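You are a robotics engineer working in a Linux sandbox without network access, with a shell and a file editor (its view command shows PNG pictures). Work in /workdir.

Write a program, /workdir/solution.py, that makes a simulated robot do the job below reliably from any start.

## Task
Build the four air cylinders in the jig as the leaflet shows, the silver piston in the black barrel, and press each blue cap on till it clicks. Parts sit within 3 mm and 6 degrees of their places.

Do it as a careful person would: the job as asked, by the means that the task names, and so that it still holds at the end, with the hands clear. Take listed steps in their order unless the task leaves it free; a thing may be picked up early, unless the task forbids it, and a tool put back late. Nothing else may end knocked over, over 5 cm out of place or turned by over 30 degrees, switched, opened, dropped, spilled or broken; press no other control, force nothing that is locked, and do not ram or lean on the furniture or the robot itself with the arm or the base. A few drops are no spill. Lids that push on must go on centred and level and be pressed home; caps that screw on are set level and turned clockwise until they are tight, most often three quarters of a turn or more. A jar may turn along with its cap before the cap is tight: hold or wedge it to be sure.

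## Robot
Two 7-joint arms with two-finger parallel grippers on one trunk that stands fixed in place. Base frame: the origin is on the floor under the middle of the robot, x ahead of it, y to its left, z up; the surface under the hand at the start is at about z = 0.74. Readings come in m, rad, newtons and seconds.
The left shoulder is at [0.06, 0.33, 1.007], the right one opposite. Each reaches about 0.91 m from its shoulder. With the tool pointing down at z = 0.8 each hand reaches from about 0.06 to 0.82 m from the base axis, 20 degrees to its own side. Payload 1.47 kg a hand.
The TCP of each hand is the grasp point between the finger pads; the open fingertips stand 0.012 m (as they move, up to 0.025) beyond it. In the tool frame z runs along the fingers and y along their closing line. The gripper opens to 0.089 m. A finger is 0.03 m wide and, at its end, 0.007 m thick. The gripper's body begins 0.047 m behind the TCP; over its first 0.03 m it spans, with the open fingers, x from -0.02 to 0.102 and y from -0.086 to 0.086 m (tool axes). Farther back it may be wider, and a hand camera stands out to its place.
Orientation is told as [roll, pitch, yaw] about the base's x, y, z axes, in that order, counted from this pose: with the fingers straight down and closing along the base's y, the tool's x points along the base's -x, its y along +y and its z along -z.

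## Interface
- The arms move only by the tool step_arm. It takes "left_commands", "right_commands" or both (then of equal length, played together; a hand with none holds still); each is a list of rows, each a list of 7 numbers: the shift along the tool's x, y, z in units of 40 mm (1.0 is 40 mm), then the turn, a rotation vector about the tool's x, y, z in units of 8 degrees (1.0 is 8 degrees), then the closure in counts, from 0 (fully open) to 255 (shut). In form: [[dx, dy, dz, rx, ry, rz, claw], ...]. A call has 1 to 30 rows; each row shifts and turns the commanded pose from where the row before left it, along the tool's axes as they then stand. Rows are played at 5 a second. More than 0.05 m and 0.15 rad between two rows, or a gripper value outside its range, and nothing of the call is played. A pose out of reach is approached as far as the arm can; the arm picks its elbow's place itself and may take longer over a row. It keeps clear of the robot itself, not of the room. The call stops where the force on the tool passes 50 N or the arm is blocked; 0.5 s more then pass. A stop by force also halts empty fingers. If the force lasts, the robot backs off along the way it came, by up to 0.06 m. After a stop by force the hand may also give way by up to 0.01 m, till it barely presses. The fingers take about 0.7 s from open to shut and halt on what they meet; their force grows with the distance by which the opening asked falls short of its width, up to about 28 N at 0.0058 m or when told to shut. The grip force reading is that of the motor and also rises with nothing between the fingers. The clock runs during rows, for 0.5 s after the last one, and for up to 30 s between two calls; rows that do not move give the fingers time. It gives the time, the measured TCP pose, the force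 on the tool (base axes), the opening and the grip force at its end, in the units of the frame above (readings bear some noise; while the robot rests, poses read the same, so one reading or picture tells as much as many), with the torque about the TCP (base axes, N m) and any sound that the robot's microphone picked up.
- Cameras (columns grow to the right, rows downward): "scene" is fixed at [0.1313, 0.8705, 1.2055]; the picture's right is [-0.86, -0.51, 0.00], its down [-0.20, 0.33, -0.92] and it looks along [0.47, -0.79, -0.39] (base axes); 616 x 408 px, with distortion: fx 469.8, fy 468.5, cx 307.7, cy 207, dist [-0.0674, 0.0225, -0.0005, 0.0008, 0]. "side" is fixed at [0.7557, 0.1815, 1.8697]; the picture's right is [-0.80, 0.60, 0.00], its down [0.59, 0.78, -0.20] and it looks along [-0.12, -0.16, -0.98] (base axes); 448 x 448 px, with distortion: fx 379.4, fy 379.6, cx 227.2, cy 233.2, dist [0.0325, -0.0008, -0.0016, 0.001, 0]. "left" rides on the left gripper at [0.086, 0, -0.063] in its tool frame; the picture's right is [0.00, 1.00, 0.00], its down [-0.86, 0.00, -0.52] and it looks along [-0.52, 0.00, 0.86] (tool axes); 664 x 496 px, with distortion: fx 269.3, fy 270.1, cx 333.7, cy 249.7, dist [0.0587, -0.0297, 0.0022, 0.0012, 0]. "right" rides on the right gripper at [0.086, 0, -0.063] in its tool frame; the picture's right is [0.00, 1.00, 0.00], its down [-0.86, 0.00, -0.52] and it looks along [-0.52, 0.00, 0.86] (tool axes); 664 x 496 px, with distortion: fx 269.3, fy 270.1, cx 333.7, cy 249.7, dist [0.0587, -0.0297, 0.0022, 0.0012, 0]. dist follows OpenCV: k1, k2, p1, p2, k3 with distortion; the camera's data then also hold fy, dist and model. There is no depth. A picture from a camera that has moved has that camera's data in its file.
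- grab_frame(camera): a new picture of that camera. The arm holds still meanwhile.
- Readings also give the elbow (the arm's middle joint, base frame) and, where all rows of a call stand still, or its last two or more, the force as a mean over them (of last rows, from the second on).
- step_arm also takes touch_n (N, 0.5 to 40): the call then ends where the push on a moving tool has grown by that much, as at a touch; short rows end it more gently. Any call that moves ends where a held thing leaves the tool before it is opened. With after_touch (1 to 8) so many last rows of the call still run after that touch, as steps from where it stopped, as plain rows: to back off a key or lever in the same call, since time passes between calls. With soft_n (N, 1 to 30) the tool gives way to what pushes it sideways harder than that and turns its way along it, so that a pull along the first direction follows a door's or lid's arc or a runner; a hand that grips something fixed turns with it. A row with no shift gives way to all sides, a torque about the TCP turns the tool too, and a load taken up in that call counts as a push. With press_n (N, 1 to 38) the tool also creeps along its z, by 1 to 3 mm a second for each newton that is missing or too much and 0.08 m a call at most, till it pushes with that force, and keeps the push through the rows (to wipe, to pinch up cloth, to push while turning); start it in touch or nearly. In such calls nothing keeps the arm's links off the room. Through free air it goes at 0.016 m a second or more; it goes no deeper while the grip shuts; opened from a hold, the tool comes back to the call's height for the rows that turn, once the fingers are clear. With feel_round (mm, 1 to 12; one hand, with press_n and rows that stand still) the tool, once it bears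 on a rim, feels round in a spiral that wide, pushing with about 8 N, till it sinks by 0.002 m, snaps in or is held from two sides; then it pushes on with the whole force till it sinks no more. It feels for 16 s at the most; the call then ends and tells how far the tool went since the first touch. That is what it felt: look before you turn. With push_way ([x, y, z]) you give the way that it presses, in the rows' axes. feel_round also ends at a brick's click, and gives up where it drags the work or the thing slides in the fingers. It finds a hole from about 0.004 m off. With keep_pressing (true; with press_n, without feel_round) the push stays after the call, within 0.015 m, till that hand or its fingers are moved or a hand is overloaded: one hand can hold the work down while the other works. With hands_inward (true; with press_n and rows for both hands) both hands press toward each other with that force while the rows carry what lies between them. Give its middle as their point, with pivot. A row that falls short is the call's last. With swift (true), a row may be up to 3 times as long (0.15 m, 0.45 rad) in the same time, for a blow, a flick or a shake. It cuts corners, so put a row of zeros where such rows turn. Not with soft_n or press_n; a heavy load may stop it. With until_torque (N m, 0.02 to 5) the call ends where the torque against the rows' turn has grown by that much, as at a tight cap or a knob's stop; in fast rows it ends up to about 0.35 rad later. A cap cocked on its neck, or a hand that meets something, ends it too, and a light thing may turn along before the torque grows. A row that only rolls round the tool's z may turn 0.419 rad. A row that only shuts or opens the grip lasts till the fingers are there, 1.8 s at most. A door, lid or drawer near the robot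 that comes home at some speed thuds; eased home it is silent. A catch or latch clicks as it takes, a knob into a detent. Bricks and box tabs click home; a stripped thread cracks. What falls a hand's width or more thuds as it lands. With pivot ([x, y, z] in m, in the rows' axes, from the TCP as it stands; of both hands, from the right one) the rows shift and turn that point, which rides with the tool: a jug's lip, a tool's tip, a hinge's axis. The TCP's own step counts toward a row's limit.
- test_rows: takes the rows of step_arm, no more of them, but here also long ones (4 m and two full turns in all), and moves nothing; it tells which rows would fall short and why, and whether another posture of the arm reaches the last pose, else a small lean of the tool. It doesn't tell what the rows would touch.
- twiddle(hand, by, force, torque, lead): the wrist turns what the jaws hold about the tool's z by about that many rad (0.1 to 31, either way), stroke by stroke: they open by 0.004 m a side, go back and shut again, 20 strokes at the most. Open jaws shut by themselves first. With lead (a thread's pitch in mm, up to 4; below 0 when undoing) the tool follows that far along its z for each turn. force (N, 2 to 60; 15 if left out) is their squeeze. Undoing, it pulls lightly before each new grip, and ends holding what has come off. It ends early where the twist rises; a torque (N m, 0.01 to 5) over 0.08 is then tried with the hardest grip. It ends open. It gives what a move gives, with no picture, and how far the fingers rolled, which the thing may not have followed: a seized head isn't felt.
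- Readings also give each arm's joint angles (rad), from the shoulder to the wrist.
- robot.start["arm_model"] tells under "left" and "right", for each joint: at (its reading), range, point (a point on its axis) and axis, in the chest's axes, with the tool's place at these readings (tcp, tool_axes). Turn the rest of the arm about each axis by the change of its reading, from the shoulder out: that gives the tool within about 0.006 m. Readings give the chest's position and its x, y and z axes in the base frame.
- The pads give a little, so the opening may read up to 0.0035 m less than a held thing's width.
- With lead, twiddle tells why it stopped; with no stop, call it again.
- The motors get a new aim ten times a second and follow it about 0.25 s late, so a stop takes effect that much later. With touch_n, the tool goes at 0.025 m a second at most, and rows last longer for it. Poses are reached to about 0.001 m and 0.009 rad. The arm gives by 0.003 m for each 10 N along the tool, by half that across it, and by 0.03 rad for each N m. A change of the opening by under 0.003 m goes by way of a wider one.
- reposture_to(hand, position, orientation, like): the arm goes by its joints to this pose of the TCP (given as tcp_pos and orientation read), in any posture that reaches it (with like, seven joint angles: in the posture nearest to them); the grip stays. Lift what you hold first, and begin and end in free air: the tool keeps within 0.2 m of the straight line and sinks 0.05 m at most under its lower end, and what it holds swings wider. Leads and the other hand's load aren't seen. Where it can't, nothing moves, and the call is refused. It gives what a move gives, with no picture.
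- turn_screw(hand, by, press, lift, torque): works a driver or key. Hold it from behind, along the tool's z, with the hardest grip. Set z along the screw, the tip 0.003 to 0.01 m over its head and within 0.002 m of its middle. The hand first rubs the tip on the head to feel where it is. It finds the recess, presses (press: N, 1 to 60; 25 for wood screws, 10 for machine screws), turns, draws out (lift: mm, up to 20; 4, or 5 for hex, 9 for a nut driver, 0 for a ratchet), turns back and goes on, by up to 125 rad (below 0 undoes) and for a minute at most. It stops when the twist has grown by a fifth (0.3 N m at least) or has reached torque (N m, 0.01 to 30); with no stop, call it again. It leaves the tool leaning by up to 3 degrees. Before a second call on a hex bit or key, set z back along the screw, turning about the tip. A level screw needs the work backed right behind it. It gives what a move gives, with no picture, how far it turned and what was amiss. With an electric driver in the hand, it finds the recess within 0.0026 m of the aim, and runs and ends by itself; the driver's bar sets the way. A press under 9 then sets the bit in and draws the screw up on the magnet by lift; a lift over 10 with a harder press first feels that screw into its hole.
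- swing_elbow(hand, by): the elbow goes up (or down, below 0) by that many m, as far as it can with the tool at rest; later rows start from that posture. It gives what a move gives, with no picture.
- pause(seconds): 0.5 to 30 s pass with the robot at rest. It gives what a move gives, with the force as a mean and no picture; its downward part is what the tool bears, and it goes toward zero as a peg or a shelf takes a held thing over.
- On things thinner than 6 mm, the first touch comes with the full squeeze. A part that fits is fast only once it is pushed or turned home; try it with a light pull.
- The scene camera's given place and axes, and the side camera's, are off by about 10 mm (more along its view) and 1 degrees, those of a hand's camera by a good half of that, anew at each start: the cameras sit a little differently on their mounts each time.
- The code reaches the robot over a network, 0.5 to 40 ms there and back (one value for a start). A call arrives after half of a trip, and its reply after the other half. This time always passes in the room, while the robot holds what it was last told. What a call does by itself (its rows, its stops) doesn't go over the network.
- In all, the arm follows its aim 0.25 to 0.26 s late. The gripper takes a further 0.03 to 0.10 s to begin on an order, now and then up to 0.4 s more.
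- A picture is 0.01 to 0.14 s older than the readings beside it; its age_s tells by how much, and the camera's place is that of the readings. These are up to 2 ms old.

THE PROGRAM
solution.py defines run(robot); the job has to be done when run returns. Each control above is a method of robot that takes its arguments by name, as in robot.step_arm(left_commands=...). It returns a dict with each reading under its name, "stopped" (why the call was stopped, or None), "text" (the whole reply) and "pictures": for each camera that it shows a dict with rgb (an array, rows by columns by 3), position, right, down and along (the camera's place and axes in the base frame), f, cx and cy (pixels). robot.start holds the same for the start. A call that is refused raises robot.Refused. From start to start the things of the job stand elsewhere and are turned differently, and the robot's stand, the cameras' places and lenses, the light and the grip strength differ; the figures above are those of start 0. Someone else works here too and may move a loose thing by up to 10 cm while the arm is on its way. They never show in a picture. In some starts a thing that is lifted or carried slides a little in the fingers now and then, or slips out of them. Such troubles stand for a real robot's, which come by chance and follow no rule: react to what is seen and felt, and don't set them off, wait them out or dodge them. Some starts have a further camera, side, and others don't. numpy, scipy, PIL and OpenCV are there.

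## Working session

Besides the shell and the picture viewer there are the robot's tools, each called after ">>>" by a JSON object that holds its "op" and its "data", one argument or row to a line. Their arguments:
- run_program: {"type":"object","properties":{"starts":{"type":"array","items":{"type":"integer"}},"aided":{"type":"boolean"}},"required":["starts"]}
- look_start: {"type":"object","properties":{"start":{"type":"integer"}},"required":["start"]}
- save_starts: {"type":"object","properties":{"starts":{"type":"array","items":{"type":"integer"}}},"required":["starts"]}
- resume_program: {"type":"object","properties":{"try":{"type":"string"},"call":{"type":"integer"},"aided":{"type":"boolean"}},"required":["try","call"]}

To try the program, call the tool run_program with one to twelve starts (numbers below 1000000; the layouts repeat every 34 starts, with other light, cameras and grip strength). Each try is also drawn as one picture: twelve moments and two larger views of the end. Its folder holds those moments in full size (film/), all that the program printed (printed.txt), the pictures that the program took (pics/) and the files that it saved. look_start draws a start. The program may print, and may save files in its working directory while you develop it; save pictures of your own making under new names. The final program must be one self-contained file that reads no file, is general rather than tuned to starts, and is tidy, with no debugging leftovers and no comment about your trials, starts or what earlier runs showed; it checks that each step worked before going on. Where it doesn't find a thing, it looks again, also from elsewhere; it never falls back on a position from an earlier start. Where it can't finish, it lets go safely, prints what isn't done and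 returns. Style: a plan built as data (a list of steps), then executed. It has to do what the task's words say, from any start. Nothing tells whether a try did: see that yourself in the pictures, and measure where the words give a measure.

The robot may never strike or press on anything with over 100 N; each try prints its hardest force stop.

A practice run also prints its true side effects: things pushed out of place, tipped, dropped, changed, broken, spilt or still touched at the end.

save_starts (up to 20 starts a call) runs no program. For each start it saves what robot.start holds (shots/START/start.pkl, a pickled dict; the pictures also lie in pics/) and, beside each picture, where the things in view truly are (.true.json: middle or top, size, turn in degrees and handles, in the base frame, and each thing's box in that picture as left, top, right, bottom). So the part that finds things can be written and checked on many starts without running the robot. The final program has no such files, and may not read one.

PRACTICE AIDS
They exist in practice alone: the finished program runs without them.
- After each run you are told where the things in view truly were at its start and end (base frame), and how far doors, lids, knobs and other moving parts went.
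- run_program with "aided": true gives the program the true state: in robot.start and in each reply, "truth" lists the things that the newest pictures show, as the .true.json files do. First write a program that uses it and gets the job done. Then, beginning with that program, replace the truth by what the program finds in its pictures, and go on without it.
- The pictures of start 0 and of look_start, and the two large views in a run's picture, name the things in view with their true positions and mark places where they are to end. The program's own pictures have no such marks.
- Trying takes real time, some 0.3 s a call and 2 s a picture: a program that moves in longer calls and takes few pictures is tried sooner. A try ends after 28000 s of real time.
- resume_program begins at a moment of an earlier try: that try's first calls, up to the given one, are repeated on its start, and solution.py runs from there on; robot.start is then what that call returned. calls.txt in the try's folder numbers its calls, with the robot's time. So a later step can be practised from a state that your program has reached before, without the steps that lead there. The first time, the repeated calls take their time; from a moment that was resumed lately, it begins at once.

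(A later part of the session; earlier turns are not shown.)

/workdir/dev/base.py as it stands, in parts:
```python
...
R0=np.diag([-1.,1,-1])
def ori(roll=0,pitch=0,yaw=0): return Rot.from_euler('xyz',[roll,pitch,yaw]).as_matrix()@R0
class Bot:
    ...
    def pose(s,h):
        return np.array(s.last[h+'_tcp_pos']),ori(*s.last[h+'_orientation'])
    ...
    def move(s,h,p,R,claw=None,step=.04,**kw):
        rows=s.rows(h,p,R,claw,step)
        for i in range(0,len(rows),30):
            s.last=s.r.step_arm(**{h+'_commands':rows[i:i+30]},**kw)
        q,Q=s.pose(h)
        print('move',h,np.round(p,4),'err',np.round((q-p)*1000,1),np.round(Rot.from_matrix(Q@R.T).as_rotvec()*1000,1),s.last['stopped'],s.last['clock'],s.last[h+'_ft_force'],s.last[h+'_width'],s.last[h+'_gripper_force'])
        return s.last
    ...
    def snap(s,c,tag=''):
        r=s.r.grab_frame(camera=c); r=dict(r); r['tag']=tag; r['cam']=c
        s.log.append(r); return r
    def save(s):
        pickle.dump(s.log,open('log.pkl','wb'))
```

View /tmp/a.png

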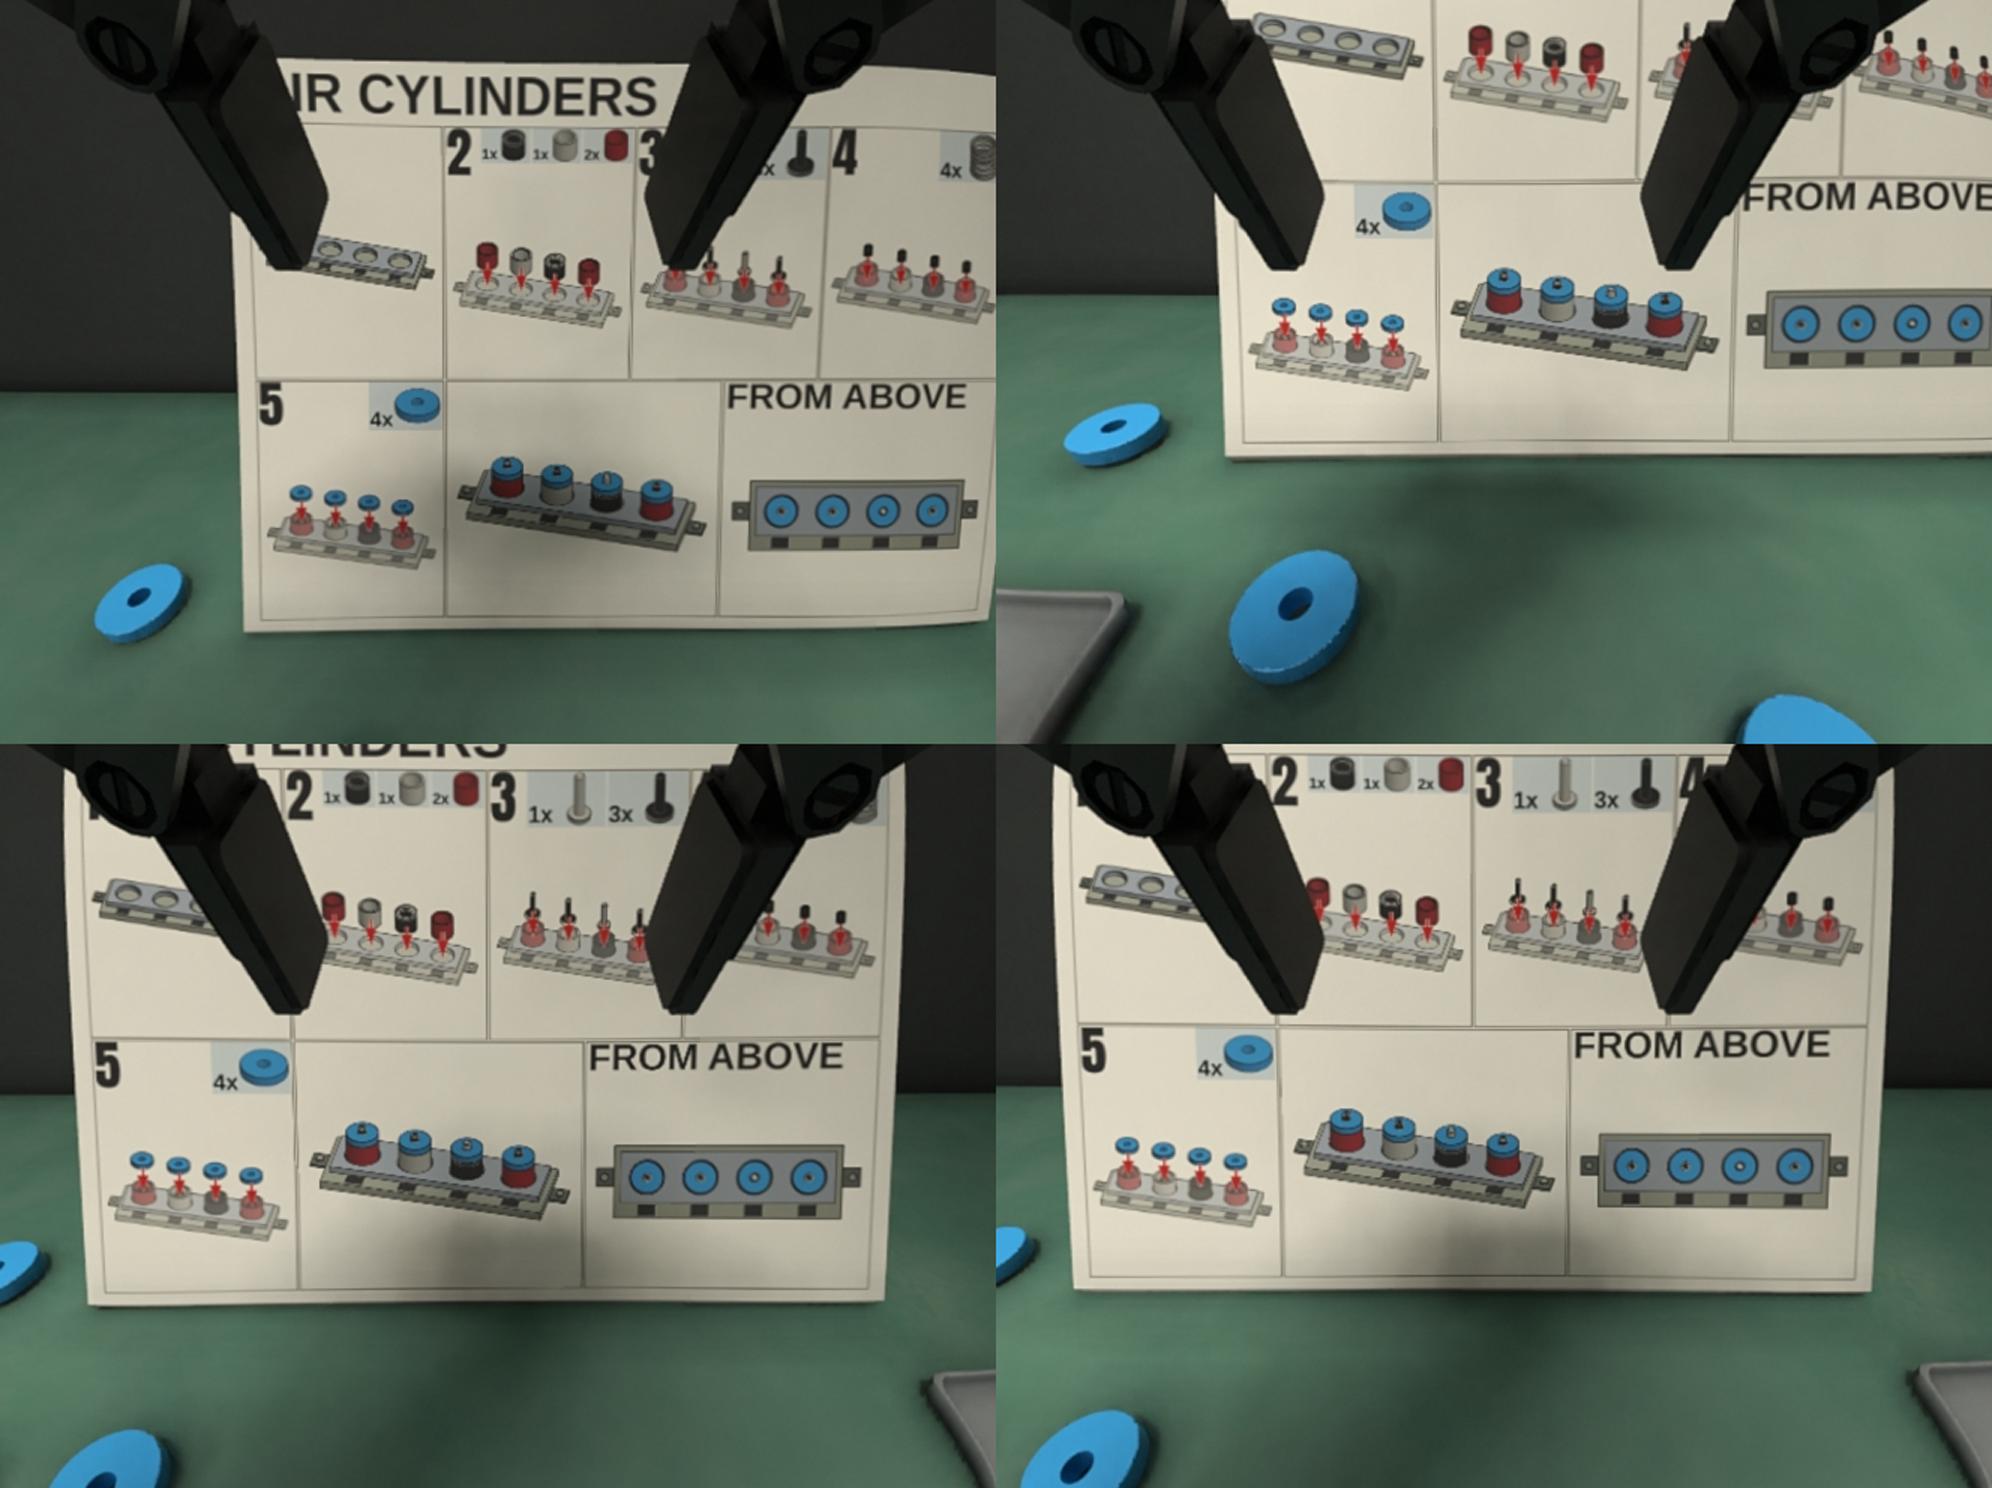

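View /tmp/b.png

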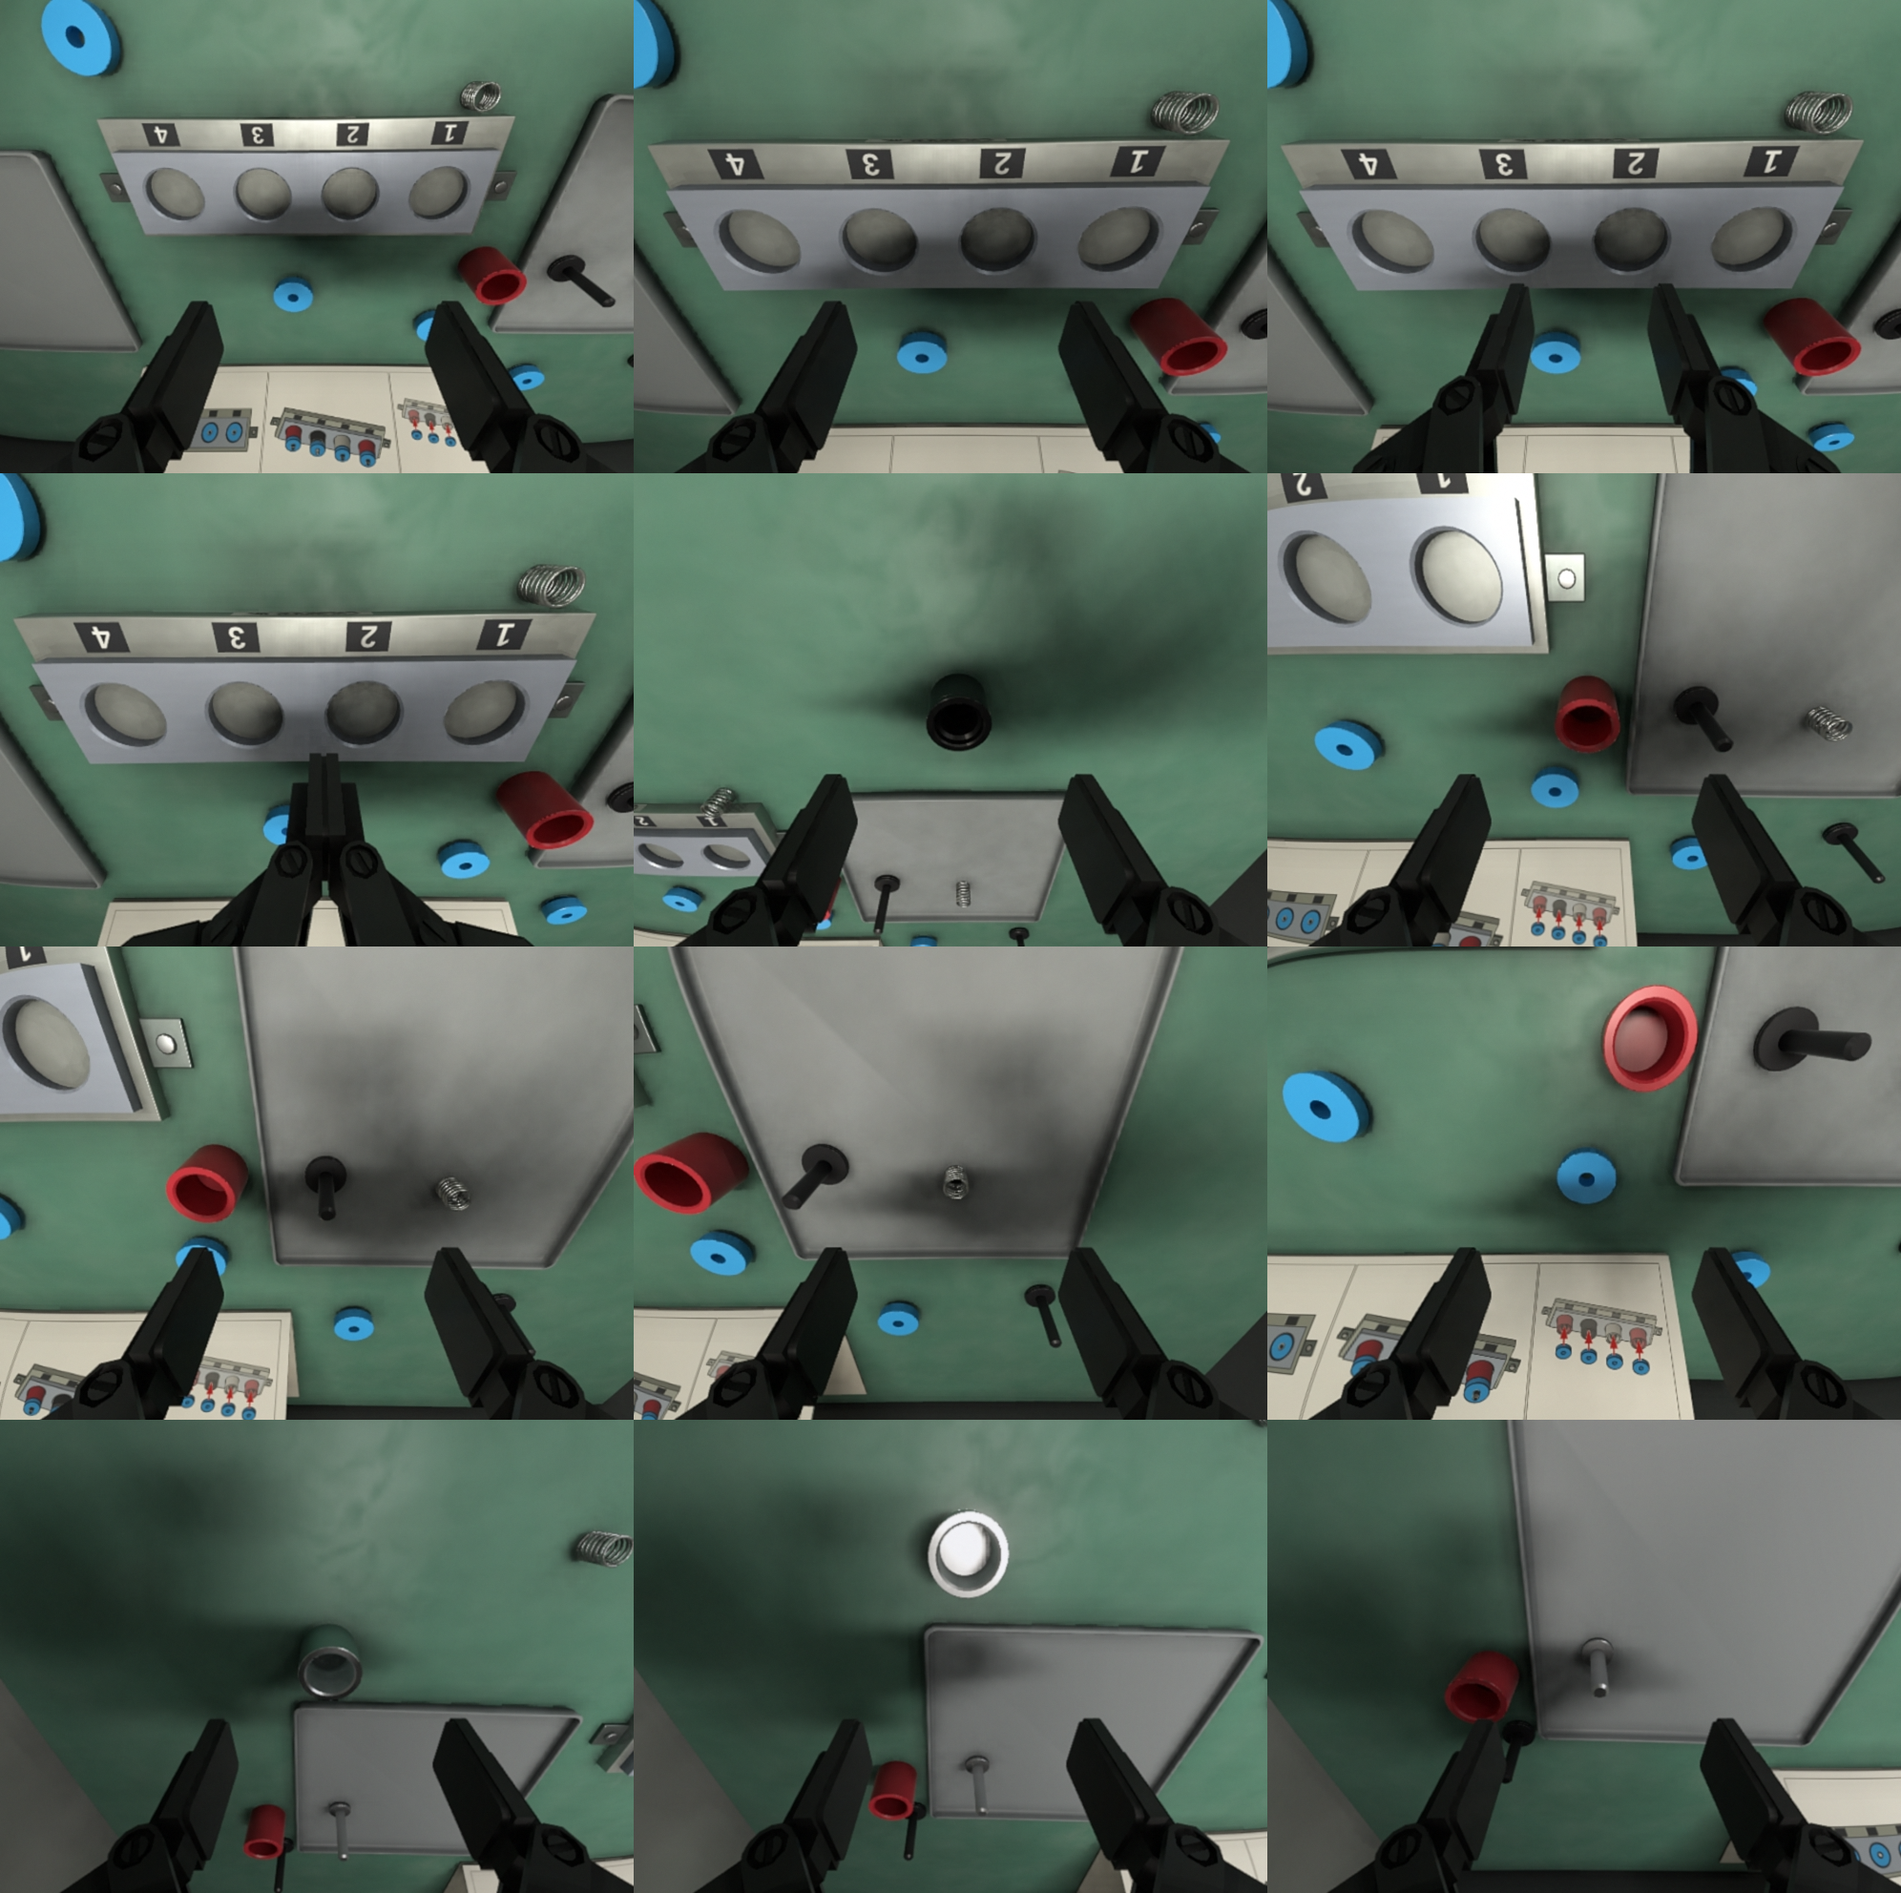

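```bash
cd /workdir; python3 - <<'E'
import re
s=open('dev/base.py').read()
s=s.replace("r=dict(r); r['tag']=tag; r['cam']=c","r={**{k:v for k,v in s.last.items() if k!='pictures'},**r}; r['tag']=tag; r['cam']=c")
open('dev/base.py','w').write(s)
E
cat dev/base.py > solution.py; cat >> solution.py <<'E'
def run(robot):
    b=Bot(robot); t0=time.time()
    b.move('right',[.35,-.45,1.0],ori())
    h='left'
    b.move(h,[.56,.06,.86],ori())
    def rel(d,rv=(0,0,0),n=1,**kw):
        p,R=b.pose(h)
        b.last=robot.step_arm(left_commands=[[*(R0@np.array(d)/40/n),*(np.degrees(R0@np.array(rv))/8000/n),b.claw[h]]]*n,**kw)
        q,Q=b.pose(h)
        print('rel',d,rv,'->',np.round((q-p)*1000,1),np.round(Rot.from_matrix(Q@R.T).as_rotvec()*1000,1),q,b.last[h+'_orientation'],b.last['stopped'],b.last['clock'],b.last[h+'_ft_force'])
    for i in range(2): rel([0,0,0])
    for i in range(5): rel([.3,0,0])
    for i in range(5): rel([-.3,0,0])
    for i in range(4): rel([0,.5,0])
    for i in range(4): rel([0,-.5,0])
    for i in range(3): rel([0,0,-5])
    for i in range(3): rel([0,0,5])
    rel([0,0,-20],n=4); rel([0,0,20],n=4); rel([0,0,-20],touch_n=5); rel([0,0,20])
    for i in range(3): rel([0,0,0],[0,4,0])
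    for i in range(3): rel([0,0,0],[0,-4,0])
    rel([40,0,0]); r=robot.pause(seconds=.5); print(r['left_tcp_pos'],r['left_orientation'],r['left_ft_force']); b.last=r
    rel([-40,0,0]); r=robot.pause(seconds=.5); print(r['left_tcp_pos'],r['left_orientation'],r['left_ft_force']); b.last=r
    print(time.time()-t0)
    for h,sg in (('left',1),('right',-1)):
        for (dx,dy,z,roll,pitch,yaw) in [(0,0,.85,0,0,0),(.03,0,.82,0,0,0),(0,0,.86,0,0,-.5),(0,.02,.87,0,0,.8),(0,.04,.88,0,0,1.57),(-.02,0.02,.86,0,0,2.4),(.06,0,.83,0,.4,0),(0,0,.85,.3,0,0),(0,0,.85,-.3,0,0),(0.03,0,.95,0,0,0)]:
            b.move(h,[.565+dx,.055+dy*sg,z],ori(roll,pitch,yaw*sg)); b.last=robot.pause(seconds=.5); b.snap(h,'cal')
        b.move(h,[.44,.06,.80],ori(),claw=255)
        b.move(h,[.44,.06,.755],ori(),step=.002,touch_n=3); print(b.last['text'])
        r=robot.pause(seconds=.5); print(r[h+'_tcp_pos'],r[h+'_ft_force']); b.last=r
        b.move(h,[.44,.06,.78],ori(),claw=140)
        b.move(h,[.44,.06,.755],ori(),step=.002,touch_n=3)
        r=robot.pause(seconds=.5); print(r[h+'_tcp_pos'],r[h+'_ft_force']); b.last=r
        b.move(h,[.44,.06,.9],ori(),claw=0)
        b.move(h,[.35,.45*sg,1.0],ori())
    print(time.time()-t0)
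    b.save()
E
```

```text
(no output)
```

>>> {"op": "run_program", "data": {
  "starts": [0]
}}

```text
start 0: the program ran to its end; ended at 133 s after 118 calls; force stops 0; side effects: none; picture: runs/004_start0/film.png
truly, at the start (base frame, m): cylinder barrel middle [0.646, 0.213, 0.757], turned 160.0 degrees; piston rod middle [0.76, -0.399, 0.764], turned 71.0 degrees; return spring middle [0.505, 0.163, 0.75], turned 160.0 degrees; cylinder barrel middle [0.483, -0.346, 0.757], turned 128.0 degrees; piston rod middle [0.792, 0.457, 0.764], turned -39.0 degrees; return spring middle [0.415, -0.195, 0.75], turned 16.0 degrees; cylinder barrel middle [0.41, 0.369, 0.757], turned 37.0 degrees; piston rod middle [0.676, -0.331, 0.768], turned -82.0 degrees; return spring middle [0.657, 0.375, 0.754], turned 155.0 degrees; cylinder barrel middle [0.697, -0.412, 0.757], turned 105.0 degrees; piston rod middle [0.647, 0.288, 0.768], turned -46.0 degrees; return spring middle [0.373, -0.055, 0.75], turned -144.0 degrees; end cap middle [0.821, 0.318, 0.746], turned -164.0 degrees; end cap middle [0.681, 0.033, 0.746], turned -142.0 degrees; end cap middle [0.727, 0.185, 0.746], turned -160.0 degrees; end cap middle [0.472, -0.082, 0.746], turned -155.0 degrees
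truly, at the end (base frame, m): cylinder barrel middle [0.646, 0.213, 0.757], turned 160.0 degrees; piston rod middle [0.76, -0.399, 0.764], turned 71.0 degrees; return spring middle [0.505, 0.163, 0.75], turned 160.0 degrees; cylinder barrel middle [0.483, -0.346, 0.757], turned 128.0 degrees; piston rod middle [0.792, 0.457, 0.764], turned -39.0 degrees; return spring middle [0.415, -0.195, 0.75], turned 16.0 degrees; cylinder barrel middle [0.41, 0.369, 0.757], turned 37.0 degrees; piston rod middle [0.676, -0.331, 0.768], turned -82.0 degrees; return spring middle [0.657, 0.375, 0.754], turned 155.0 degrees; cylinder barrel middle [0.697, -0.412, 0.757], turned 105.0 degrees; piston rod middle [0.647, 0.288, 0.768], turned -46.0 degrees; return spring middle [0.373, -0.055, 0.75], turned -144.0 degrees; end cap middle [0.821, 0.318, 0.746], turned -164.0 degrees; end cap middle [0.681, 0.033, 0.746], turned -142.0 degrees; end cap middle [0.727, 0.185, 0.746], turned -160.0 degrees; end cap middle [0.472, -0.082, 0.746], turned -155.0 degrees
 [ 1.  -0.3 -0.5] [ 0.  0. -9.] None 102.0 [-0.6, 0.4, -0.2] 0.0886 0.0
move right [0.625 0.055 0.83 ] err [-20.   -6.1   6.4] [-118.5  -44.4 -574.1] None 107.1 [-0.1, 0.3, -0.2] 0.0886 0.1
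move right [0.565 0.055 0.85 ] err [-0.7 -1.   0.5] [-3. -3.  4.] None 110.3 [0.3, 0.0, 0.1] 0.0886 0.1
move right [0.565 0.055 0.85 ] err [ 1.3 -0.2  0.9] [ 7. -0. -5.] None 112.9 [-0.7, 0.3, 1.2] 0.0886 0.0
move right [0.595 0.055 0.95 ] err [-1.5  1.2 -1.7] [ 0. -4.  1.] None 115.3 [0.2, -0.5, -0.2] 0.0886 0.1
move right [0.44 0.06 0.8 ] err [-0.5 -2.5  1.2] [-2.  2.  0.] None 118.1 [-0.9, 0.0, -0.5] 0.0002 19.4
move right [0.44  0.06  0.755] err [0.6 0.8 9.4] [-2.  3.  2.] stopped in row 22 (right hand): the force on the tool changed by as much as was asked; the commanded pose now lies on the row's line, as far along as the tool got 122.9 [-0.7, -0.4, 0.4] 0.0002 19.9
clock: 122.9
left_tcp_pos: [0.3507, 0.45, 0.9994]
left_orientation: [0.002, 0.002, 0.0]
left_ft_force: [0.6, -0.3, 0.1]
left_moment: [0.04, 0.03, -0.01]
left_width: 0.0889
left_gripper_force: 0.0
left_joint angles: [1.407, -1.62, -0.812, 2.316, -1.035, 2.142, -2.419]
left_elbow: [0.0494, 0.6274, 1.0296]
right_tcp_pos: [0.4406, 0.0608, 0.7644]
right_orientation: [-0.002, 0.003, 0.002]
right_ft_force: [-0.7, -0.4, 0.4]
right_moment: [0.0, 0.03, 0.02]
right_width: 0.0002
right_gripper_force: 19.9
right_joint angles: [0.998, 0.553, -0.213, 1.923, 0.178, 0.686, -2.466]
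right_elbow: [0.173, -0.1707, 1.2291]
right joints allow a turn about the tool's z of: [6.109, -1.396]
chest position: [-0.0, 0.0001, 1.0069]
chest axes: [[1.0, 0.0, 0.0], [0.0, 1.0, 0.0], [0.0, 0.0, 1.0]]
stops so far: 1
stopped in row 22 (right hand): the force on the tool changed by as much as was asked; the commanded pose now lies on the row's line, as far along as the tool got
[0.4407, 0.0609, 0.7644] [-0.1, -0.6, 0.0]
move right [0.44 0.06 0.78] err [-0.9  0.8 -0.8] [-2.  2.  2.] None 124.7 [0.3, -0.5, -0.4] 0.0401 0.0
move right [0.44  0.06  0.755] err [0.9 0.  9.2] [-0.  3.  2.] stopped in row 11 (right hand): the force on the tool changed by as much as was asked; the commanded pose now lies on the row's line, as far along as the tool got 127.5 [-1.1, -1.2, 0.2] 0.0401 0.2
[0.4413, 0.0591, 0.764] [0.5, 0.0, 0.2]
move right [0.44 0.06 0.9 ] err [-3.1  0.  -1.2] [ 2. -5.  2.] None 129.8 [0.8, 0.0, -0.6] 0.0885 0.1
move right [ 0.35 -0.45  1.  ] err [-1.8 -0.3 -1.7] [ 7. -0. -5.] None 133.2 [0.4, 0.1, -1.0] 0.0885 0.0
153.91008830070496
```

```bash
cd /workdir; cut -c1-250 $(ls -d runs/* | tail -1)/printed.txt | grep -v -e '^right_' -e '^chest' -e '^left_[ejwg]'
```

```text
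move right [ 0.35 -0.45  1.  ] err [15.4 50.4 10.4] [-1. -0.  4.] stopped in row 8 (right hand): the arm was blocked; the commanded pose is now the measured one 3.0 [-0.9, -0.8, -0.2] 0.0886 0.0
move left [0.56 0.06 0.86] err [ 1.9  0.2 -0.5] [0. 0. 0.] None 5.4 [-0.8, 0.3, -0.4] 0.0889 0.1
rel [0, 0, 0] (0, 0, 0) -> [-0.1 -1.2 -0.1] [0. 0. 0.] [0.5618 0.059  0.8594] [0.0, 0.0, 0.0] None 6.9 [0.6, -0.7, -0.4]
rel [0, 0, 0] (0, 0, 0) -> [0.1 0.  0.1] [0. 0. 0.] [0.5619 0.059  0.8595] [0.0, 0.0, 0.0] None 7.7 [-0.4, 0.2, 0.1]
rel [0.3, 0, 0] (0, 0, 0) -> [0. 0. 0.] [0. 0. 0.] [0.5619 0.059  0.8595] [0.0, 0.0, 0.0] None 8.4 [0.4, -0.3, 0.0]
rel [0.3, 0, 0] (0, 0, 0) -> [0. 0. 0.] [0. 0. 0.] [0.5619 0.059  0.8595] [0.0, 0.0, 0.0] None 9.1 [0.1, 0.4, -0.1]
rel [0.3, 0, 0] (0, 0, 0) -> [0. 0. 0.] [0. 0. 0.] [0.5619 0.059  0.8595] [0.0, 0.0, 0.0] None 9.9 [-0.2, 0.9, -1.1]
rel [0.3, 0, 0] (0, 0, 0) -> [0. 0. 0.] [0. 0. 0.] [0.5619 0.059  0.8595] [0.0, 0.0, 0.0] None 10.6 [-0.1, -0.1, 0.0]
rel [0.3, 0, 0] (0, 0, 0) -> [0. 0. 0.] [0. 0. 0.] [0.5619 0.059  0.8595] [0.0, 0.0, 0.0] None 11.3 [0.9, -0.7, -0.6]
rel [-0.3, 0, 0] (0, 0, 0) -> [-0.2  0.2  1. ] [0. 0. 0.] [0.5617 0.0592 0.8605] [0.0, 0.0, 0.0] None 12.1 [-0.5, 0.7, 0.6]
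rel [-0.3, 0, 0] (0, 0, 0) -> [-0.5  0.3 -0.3] [ 0. -2.  0.] [0.5612 0.0595 0.8602] [0.0, -0.002, 0.0] None 12.8 [-0.2, 0.1, -0.1]
rel [-0.3, 0, 0] (0, 0, 0) -> [-0.3 -0.3 -0.2] [0. 2. 0.] [0.5609 0.0592 0.86  ] [0.0, 0.0, 0.0] None 13.5 [-0.5, 0.5, 0.0]
rel [-0.3, 0, 0] (0, 0, 0) -> [0.  0.  0.1] [0. 0. 0.] [0.5609 0.0592 0.8601] [0.0, 0.0, 0.0] None 14.3 [-0.1, -0.9, 0.4]
rel [-0.3, 0, 0] (0, 0, 0) -> [0. 0. 0.] [0. 0. 0.] [0.5609 0.0592 0.8601] [0.0, 0.0, 0.0] None 15.0 [0.5, 0.2, 0.3]
rel [0, 0.5, 0] (0, 0, 0) -> [-0.2  0.7 -0.1] [0. 0. 0.] [0.5607 0.0599 0.86  ] [0.0, 0.0, 0.0] None 15.7 [1.0, -0.2, 0.4]
rel [0, 0.5, 0] (0, 0, 0) -> [-0.7  1.1  0. ] [0. 0. 0.] [0.56  0.061 0.86 ] [0.0, 0.0, 0.0] None 16.5 [0.5, -0.1, -0.1]
rel [0, 0.5, 0] (0, 0, 0) -> [-0.2 -0.1  0. ] [0. 0. 0.] [0.5598 0.0609 0.86  ] [0.0, 0.0, 0.0] None 17.2 [-0.1, 0.0, -0.4]
rel [0, 0.5, 0] (0, 0, 0) -> [0.1 0.  0. ] [0. 0. 0.] [0.5599 0.0609 0.86  ] [0.0, 0.0, 0.0] None 17.9 [0.3, 0.1, 0.0]
rel [0, -0.5, 0] (0, 0, 0) -> [0. 0. 0.] [0. 0. 0.] [0.5599 0.0609 0.86  ] [0.0, 0.0, 0.0] None 18.7 [-0.1, 0.0, 0.1]
rel [0, -0.5, 0] (0, 0, 0) -> [0. 0. 0.] [0. 0. 0.] [0.5599 0.0609 0.86  ] [0.0, 0.0, 0.0] None 19.4 [-0.3, -0.8, 0.3]
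rel [0, -0.5, 0] (0, 0, 0) -> [0. 0. 0.] [0. 0. 0.] [0.5599 0.0609 0.86  ] [0.0, 0.0, 0.0] None 20.1 [-0.1, -1.1, -0.5]
rel [0, -0.5, 0] (0, 0, 0) -> [-0.6 -1.5  1. ] [0. 0. 0.] [0.5593 0.0594 0.861 ] [0.0, 0.0, 0.0] None 20.9 [-0.2, 0.5, 0.8]
rel [0, 0, -5] (0, 0, 0) -> [ 0.5 -0.3 -5.2] [0. 0. 0.] [0.5598 0.0591 0.8558] [0.0, 0.0, 0.0] None 21.6 [0.6, 0.8, 0.2]
rel [0, 0, -5] (0, 0, 0) -> [-0.3  0.6 -5.4] [0. 0. 0.] [0.5595 0.0597 0.8504] [0.0, 0.0, 0.0] None 22.4 [0.3, -0.7, -0.4]
rel [0, 0, -5] (0, 0, 0) -> [ 0.  -0.2 -4.1] [0. 0. 0.] [0.5595 0.0595 0.8463] [0.0, 0.0, 0.0] None 23.1 [-1.1, 0.0, -0.1]
rel [0, 0, 5] (0, 0, 0) -> [0.9 0.7 4.6] [0. 0. 0.] [0.5604 0.0602 0.8509] [0.0, 0.0, 0.0] None 23.8 [0.4, -0.9, 0.4]
rel [0, 0, 5] (0, 0, 0) -> [-0.7 -0.6  5.3] [0. 0. 0.] [0.5597 0.0596 0.8562] [0.0, 0.0, 0.0] None 24.6 [0.2, 0.0, -0.4]
rel [0, 0, 5] (0, 0, 0) -> [ 0.3 -0.9  4.4] [0. 0. 0.] [0.56   0.0587 0.8606] [0.0, 0.0, 0.0] None 25.3 [0.2, -0.1, -0.2]
rel [0, 0, -20] (0, 0, 0) -> [ -0.6   0.5 -20.5] [0. 0. 0.] [0.5594 0.0592 0.8401] [0.0, 0.0, 0.0] None 26.6 [-0.6, 0.8, -0.1]
rel [0, 0, 20] (0, 0, 0) -> [ 0.7  0.1 20.9] [0. 0. 0.] [0.5601 0.0593 0.861 ] [0.0, 0.0, 0.0] None 28.0 [-0.2, 0.4, 0.6]
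rel [0, 0, -20] (0, 0, 0) -> [  0.1   0.5 -19.9] [0. 0. 0.] [0.5602 0.0598 0.8411] [0.0, 0.0, 0.0] None 29.3 [0.4, -0.7, 0.2]
rel [0, 0, 20] (0, 0, 0) -> [-0.5 -0.2 20.3] [0. 0. 0.] [0.5597 0.0596 0.8614] [0.0, 0.0, 0.0] None 30.0 [0.1, 0.0, -0.8]
rel [0, 0, 0] [0, 4, 0] -> [ 0.1 -0.2  0.2] [0. 0. 0.] [0.5598 0.0594 0.8616] [0.0, 0.0, 0.0] None 30.8 [0.5, 0.0, -0.4]
rel [0, 0, 0] [0, 4, 0] -> [-0.1 -0.2 -1.2] [-5.  9.  0.] [0.5597 0.0592 0.8604] [-0.005, 0.009, 0.0] None 31.5 [0.6, -0.1, 0.3]
rel [0, 0, 0] [0, 4, 0] -> [ 0.8  1.1 -0.2] [8.  3.  1.9] [0.5605 0.0603 0.8602] [0.003, 0.012, 0.002] None 32.2 [-0.8, 0.2, 0.7]
rel [0, 0, 0] [0, -4, 0] -> [-0.3 -0.5  0.4] [ 0.  0. -2.] [0.5602 0.0598 0.8606] [0.003, 0.012, 0.0] None 33.0 [-0.6, -0.4, -0.2]
rel [0, 0, 0] [0, -4, 0] -> [ 0.1 -0.3  0.5] [ -3. -12.   0.] [0.5603 0.0595 0.8611] [0.0, 0.0, 0.0] None 33.7 [-1.3, -0.4, -0.4]
rel [0, 0, 0] [0, -4, 0] -> [-0.2  0.2 -0.4] [0. 0. 0.] [0.5601 0.0597 0.8607] [0.0, 0.0, 0.0] None 34.4 [0.7, -0.5, -0.4]
rel [40, 0, 0] (0, 0, 0) -> [40.   0.   0.7] [-1.  4.  0.] [0.6001 0.0597 0.8614] [-0.001, 0.004, 0.0] None 35.2 [-0.3, -0.5, 0.3]
[0.6002, 0.0602, 0.8613] [0.0, 0.0, 0.0] [0.3, 0.8, 0.2]
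rel [-40, 0, 0] (0, 0, 0) -> [-39.9  -0.7  -0.7] [ 0. -2.  0.] [0.5603 0.0595 0.8606] [0.0, -0.002, 0.0] None 37.1 [-0.8, -0.4, 0.3]
[0.5606, 0.0596, 0.8606] [0.0, 0.0, 0.0] [0.2, 0.2, -0.1]
41.009886741638184
move left [0.565 0.055 0.85 ] err [-0.6 -0.5 -0.1] [0. 0. 0.] None 38.9 [0.8, -0.2, 0.2] 0.0889 0.0
move left [0.595 0.055 0.82 ] err [ 0.4  0.7 -0.8] [-2.  2.  0.] None 40.9 [-0.5, -0.2, -0.1] 0.0889 0.0
move left [0.565 0.055 0.86 ] err [ 0.2 -0.8  2.1] [ 4.4 -2.4 -6. ] None 43.5 [0.0, 0.3, 0.0] 0.0889 0.1
move left [0.565 0.075 0.87 ] err [-0.1 -0.2 -0.6] [-1.4  1.4  3. ] None 47.3 [-0.3, -0.6, 0.5] 0.0889 0.0
move left [0.565 0.095 0.88 ] err [ 0.5  0.  -0.8] [-2. -2.  4.] None 50.3 [0.4, 0.5, -0.5] 0.0889 0.1
move left [0.545 0.075 0.86 ] err [-0.8  0.5  1.4] [-2.1 -0.8  3. ] None 53.3 [0.1, 0.3, 0.5] 0.0889 0.0
move left [0.625 0.055 0.83 ] err [-10.1   2.9   1.9] [ 47.  -22.  248.2] None 58.9 [-0.1, -0.3, -0.7] 0.0889 0.0
move left [0.565 0.055 0.85 ] err [-0.4  0.6  1.2] [-2.  0.  0.] None 61.7 [0.7, -1.0, 0.2] 0.0889 0.0
move left [0.565 0.055 0.85 ] err [ 0.1 -0.2 -0.4] [-1. -2.  2.] None 64.5 [0.3, -0.1, -0.9] 0.0889 0.1
move left [0.595 0.055 0.95 ] err [ 0.  -0.3 -0.1] [ 2.  2. -4.] None 66.8 [-0.3, -0.6, 0.2] 0.0889 0.0
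move left [0.44 0.06 0.8 ] err [0.9 1.1 0.7] [0. 3. 0.] None 69.7 [0.0, -0.6, -0.4] 0.0 22.1
move left [0.44  0.06  0.755] err [-0.6 -0.3  9.3] [-2.  5. -2.] stopped in row 20 (left hand): the force on the tool changed by as much as was asked; the commanded pose now lies on the row's line, as far along as the tool got 74.2 [0.3, 0.4, 0.8] 0.
clock: 74.2
left_tcp_pos: [0.4394, 0.0597, 0.7643]
left_orientation: [-0.002, 0.005, -0.002]
left_ft_force: [0.3, 0.4, 0.8]
left_moment: [0.05, 0.03, -0.03]
left joints allow a turn about the tool's z of: [1.396, -4.712]
stops so far: 1
stopped in row 20 (left hand): the force on the tool changed by as much as was asked; the commanded pose now lies on the row's line, as far along as the tool got
[0.4394, 0.0596, 0.7643] [-0.4, 0.6, 0.6]
move left [0.44 0.06 0.78] err [ 0.2  0.3 -0.3] [ 1. -3. -2.] None 76.0 [0.7, -0.3, 0.0] 0.04 0.1
move left [0.44  0.06  0.755] err [ 0.3 -0.3  9.2] [ 3. -2. -2.] stopped in row 11 (left hand): the force on the tool changed by as much as was asked; the commanded pose now lies on the row's line, as far along as the tool got 78.8 [-0.1, 0.2, 0.6] 0
[0.4405, 0.0608, 0.7644] [-1.0, -0.8, -0.1]
move left [0.44 0.06 0.9 ] err [ 0.2 -1.2  0.2] [-3.  2.  9.] None 81.1 [0.3, 1.0, 0.6] 0.0889 0.0
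move left [0.35 0.45 1.  ] err [ 0.1  0.6 -0.4] [-2.  0. -2.] None 83.9 [-0.3, -0.2, 0.5] 0.0889 0.0
move right [0.565 0.055 0.85 ] err [-0.5  1.9  0. ] [-3.  2.  2.] None 87.2 [0.3, 0.2, 1.1] 0.0886 0.1
move right [0.595 0.055 0.82 ] err [ 0.8 -2.4 -1. ] [-2.  2. -5.] None 89.2 [-0.1, 0.2, 0.0] 0.0886 0.1
move right [0.565 0.055 0.86 ] err [ 1.3  0.4 -0.2] [0. 0. 1.] None 92.2 [-0.1, -0.2, -0.1] 0.0886 0.0
move right [0.565 0.035 0.87 ] err [-0.8 -1.   1.4] [ 0.  0. -1.] None 96.0 [-0.2, 0.5, 0.5] 0.0886 0.1
move right [0.565 0.015 0.88 ] err [-0.5  0.4 -0.2] [3. 0. 1.] None 99.0 [-0.4, 0.0, 1.3] 0.0886 0.1
move right [0.545 0.035 0.86 ] err [ 1.  -0.3 -0.5] [ 0.  0. -9.] None 102.0 [-0.6, 0.4, -0.2] 0.0886 0.0
move right [0.625 0.055 0.83 ] err [-20.   -6.1   6.4] [-118.5  -44.4 -574.1] None 107.1 [-0.1, 0.3, -0.2] 0.0886 0.1
move right [0.565 0.055 0.85 ] err [-0.7 -1.   0.5] [-3. -3.  4.] None 110.3 [0.3, 0.0, 0.1] 0.0886 0.1
move right [0.565 0.055 0.85 ] err [ 1.3 -0.2  0.9] [ 7. -0. -5.] None 112.9 [-0.7, 0.3, 1.2] 0.0886 0.0
move right [0.595 0.055 0.95 ] err [-1.5  1.2 -1.7] [ 0. -4.  1.] None 115.3 [0.2, -0.5, -0.2] 0.0886 0.1
move right [0.44 0.06 0.8 ] err [-0.5 -2.5  1.2] [-2.  2.  0.] None 118.1 [-0.9, 0.0, -0.5] 0.0002 19.4
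move right [0.44  0.06  0.755] err [0.6 0.8 9.4] [-2.  3.  2.] stopped in row 22 (right hand): the force on the tool changed by as much as was asked; the commanded pose now lies on the row's line, as far along as the tool got 122.9 [-0.7, -0.4, 0.4] 
clock: 122.9
left_tcp_pos: [0.3507, 0.45, 0.9994]
left_orientation: [0.002, 0.002, 0.0]
left_ft_force: [0.6, -0.3, 0.1]
left_moment: [0.04, 0.03, -0.01]
right joints allow a turn about the tool's z of: [6.109, -1.396]
stops so far: 1
stopped in row 22 (right hand): the force on the tool changed by as much as was asked; the commanded pose now lies on the row's line, as far along as the tool got
[0.4407, 0.0609, 0.7644] [-0.1, -0.6, 0.0]
move right [0.44 0.06 0.78] err [-0.9  0.8 -0.8] [-2.  2.  2.] None 124.7 [0.3, -0.5, -0.4] 0.0401 0.0
move right [0.44  0.06  0.755] err [0.9 0.  9.2] [-0.  3.  2.] stopped in row 11 (right hand): the force on the tool changed by as much as was asked; the commanded pose now lies on the row's line, as far along as the tool got 127.5 [-1.1, -1.2, 0.2] 
[0.4413, 0.0591, 0.764] [0.5, 0.0, 0.2]
move right [0.44 0.06 0.9 ] err [-3.1  0.  -1.2] [ 2. -5.  2.] None 129.8 [0.8, 0.0, -0.6] 0.0885 0.1
move right [ 0.35 -0.45  1.  ] err [-1.8 -0.3 -1.7] [ 7. -0. -5.] None 133.2 [0.4, 0.1, -1.0] 0.0885 0.0
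153.91008830070496
```

```bash
cd /workdir; cat > dev/v0.py <<'E'
import numpy as np, cv2, pickle
from scipy.spatial.transform import Rotation as Rot
from base import ori
def cam_of(p):
    R=np.array([p['right'],p['down'],p['along']]).T
    u,_,v=np.linalg.svd(R); return np.array(p['position']),u@v
def proj(p,C,R,X):
    q=(X-C)@R; x=q[...,0]/q[...,2]; y=q[...,1]/q[...,2]; k1,k2,p1,p2,k3=p['dist']; r=x*x+y*y; s=1+r*(k1+r*(k2+r*k3))
    return np.stack([p['f']*(x*s+2*p1*x*y+p2*(r+2*x*x))+p['cx'],p['fy']*(y*s+p1*(r+2*y*y)+2*p2*x*y)+p['cy']],-1)
def rect(p,C,R,x0,x1,y0,y1,z,res):
    xs=np.arange(x1,x0,-res); ys=np.arange(y1,y0,-res)
    X=np.stack(np.broadcast_arrays(xs[:,None],ys[None,:],z),-1)
    uv=proj(p,C,R,X).astype(np.float32)
    return cv2.remap(p['rgb'],uv[...,0],uv[...,1],cv2.INTER_CUBIC)
E
cd dev; python3 - <<'E'
from v0 import *
np.set_printoptions(precision=4,suppress=True,linewidth=200)
L=pickle.load(open('../runs/004_start0/log.pkl','rb'))
for r in L:
    h=r['cam'];p=r['pictures'][h];C,R=cam_of(p); T=ori(*r[h+'_orientation'])
    print(h,T.T@(C-r[h+'_tcp_pos']),Rot.from_matrix(T.T@R).as_rotvec(),r[h+'_orientation'],r[h+'_joint angles'])
ims=[]
for i in (0,1,4,10):
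    p=L[i]['pictures'][L[i]['cam']]; ims.append(rect(p,*cam_of(p),.49,.65,-.12,.22,.76,.0004))
cv2.imwrite('/tmp/a.png',np.vstack([np.hstack(ims[:2]),np.hstack(ims[2:])])[...,::-1])
for i in range(0,34,3):
    s=pickle.load(open(f'../shots/{i}/start.pkl','rb'))
    o=[]
    for h in ('left','right'):
        C,R=cam_of(s['pictures'][h]); T=np.array(s['arm_model'][h]['tool_axes']).T
        o+=[T.T@(C-s[h+'_tcp_pos']),Rot.from_matrix(T.T@R).as_rotvec()]
    print(i,*o)
E
```

```text
left [ 0.0865 -0.0003 -0.0632] [-0.4252 -0.4269  1.5266] [0.0, 0.0, 0.0] [2.806, -0.789, -2.073, 1.71, -0.763, 1.119, -2.175]
left [ 0.0864  0.     -0.0634] [-0.4251 -0.427   1.5267] [0.0, 0.0, 0.0] [2.876, -0.899, -2.142, 1.592, -0.82, 1.121, -2.201]
left [ 0.0863 -0.0007 -0.0632] [-0.4265 -0.4275  1.5271] [0.005, 0.002, -0.503] [2.77, -0.834, -1.988, 1.684, -0.822, 1.19, -2.646]
left [ 0.0865  0.0001 -0.0634] [-0.4249 -0.4247  1.5272] [-0.002, 0.002, 0.799] [2.801, -0.661, -2.149, 1.747, -0.618, 1.082, -1.48]
left [ 0.0864  0.0001 -0.0632] [-0.4251 -0.4246  1.5277] [-0.002, 0.002, 1.572] [2.793, -0.572, -2.206, 1.784, -0.525, 1.052, -0.791]
left [ 0.086   0.0006 -0.0634] [-0.4264 -0.4236  1.5289] [0.001, 0.002, 2.402] [2.81, -0.576, -2.194, 1.848, -0.55, 1.004, 0.108]
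left [ 0.0867  0.0003 -0.0631] [-0.4247 -0.4283  1.5269] [0.049, 0.372, 0.266] [3.054, -1.428, -1.616, 0.841, -1.133, 1.862, -2.077]
left [ 0.0869 -0.0001 -0.063 ] [-0.4255 -0.4278  1.5273] [0.298, 0.002, 0.002] [2.908, -1.241, -1.66, 1.454, -1.342, 1.803, -1.953]
left [ 0.0864 -0.0003 -0.0632] [-0.4259 -0.4253  1.5284] [-0.301, -0.002, 0.002] [2.468, -1.501, -1.477, 1.81, -1.356, 1.372, -2.005]
left [ 0.0867 -0.0001 -0.0633] [-0.4242 -0.4272  1.5271] [0.002, 0.0, -0.002] [2.78, -1.22, -1.456, 1.381, -1.243, 1.744, -2.075]
right [ 0.0861 -0.0006 -0.0624] [-0.4244 -0.4272  1.528 ] [0.0, 0.0, 0.004] [1.204, 0.852, -0.815, 1.391, 0.635, 1.171, -2.831]
right [ 0.086  -0.0002 -0.0624] [-0.4243 -0.4274  1.5275] [0.0, 0.0, -0.005] [1.091, 0.96, -0.759, 1.262, 0.66, 1.169, -2.838]
right [ 0.0863 -0.0004 -0.0623] [-0.4255 -0.4257  1.5285] [0.0, 0.0, 0.501] [0.777, 0.675, -0.175, 1.407, 0.126, 1.07, -3.061]
right [ 0.0859 -0.0003 -0.0622] [-0.4257 -0.4265  1.526 ] [0.0, 0.0, -0.803] [0.93, 0.642, -0.408, 1.471, 0.274, 1.084, -1.873]
right [ 0.086   0.0003 -0.0622] [-0.4285 -0.4264  1.5281] [0.0, 0.004, -1.565] [1.028, 0.628, -0.562, 1.52, 0.363, 1.096, -1.19]
right [ 0.0861  0.0006 -0.0625] [-0.4267 -0.4253  1.5281] [0.0, 0.0, -2.403] [1.178, 0.686, -0.7, 1.555, 0.482, 1.079, -0.38]
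right [ 0.0854 -0.0003 -0.0627] [-0.4257 -0.4265  1.5286] [-0.105, 0.321, -0.612] [0.55, 1.276, -0.182, 0.393, 0.41, 1.723, -2.058]
right [ 0.0862 -0.0007 -0.0623] [-0.4248 -0.4277  1.5276] [0.297, -0.002, 0.004] [0.702, 0.569, -0.14, 1.658, 0.454, 0.801, -2.855]
right [ 0.0861 -0.0001 -0.0624] [-0.4245 -0.4268  1.5265] [-0.293, 0.003, -0.005] [0.899, 0.906, -0.309, 1.054, 0.019, 1.398, -2.461]
right [ 0.086  -0.0003 -0.0626] [-0.4249 -0.4257  1.5265] [0.0, -0.004, 0.001] [0.787, 0.726, -0.276, 1.08, 0.185, 1.356, -2.604]
0 [ 0.0865 -0.0004 -0.0631] [-0.4252 -0.4271  1.5269] [ 0.0861 -0.0004 -0.0622] [-0.4256 -0.4265  1.5269]
3 [ 0.0862 -0.0005 -0.063 ] [-0.4248 -0.4265  1.5282] [ 0.0855  0.     -0.0621] [-0.4247 -0.4269  1.5283]
6 [ 0.0861 -0.0006 -0.0636] [-0.425  -0.4265  1.5289] [ 0.0859  0.     -0.0622] [-0.425  -0.4266  1.5292]
9 [ 0.0867  0.0002 -0.0632] [-0.4257 -0.4261  1.5287] [ 0.0865 -0.0004 -0.0624] [-0.4258 -0.4262  1.5286]
12 [ 0.0863  0.0003 -0.0629] [-0.4267 -0.4248  1.5285] [ 0.0863  0.0004 -0.0623] [-0.4269 -0.4252  1.5285]
15 [ 0.0865 -0.0007 -0.0635] [-0.4246 -0.4265  1.5276] [ 0.0859 -0.0006 -0.0625] [-0.4246 -0.4259  1.5275]
18 [ 0.0859  0.0002 -0.0633] [-0.426 -0.427  1.527] [ 0.0866  0.0005 -0.0624] [-0.426  -0.4266  1.5272]
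21 [ 0.0865  0.0003 -0.0635] [-0.4273 -0.428   1.5288] [ 0.0867 -0.0002 -0.0623] [-0.427  -0.4275  1.5286]
24 [ 0.0861  0.0004 -0.0634] [-0.4267 -0.4271  1.5268] [ 0.0866 -0.0001 -0.0625] [-0.4268 -0.427   1.5269]
27 [ 0.0858  0.0002 -0.0633] [-0.4245 -0.426   1.5285] [ 0.0861  0.0008 -0.0621] [-0.4242 -0.4261  1.5285]
30 [ 0.0866 -0.0004 -0.0634] [-0.4264 -0.4273  1.5289] [ 0.0866 -0.0009 -0.0615] [-0.4266 -0.427   1.5292]
33 [ 0.0858  0.0003 -0.0632] [-0.4248 -0.4256  1.5292] [ 0.0863  0.0007 -0.0622] [-0.4249 -0.4254  1.5291]
```

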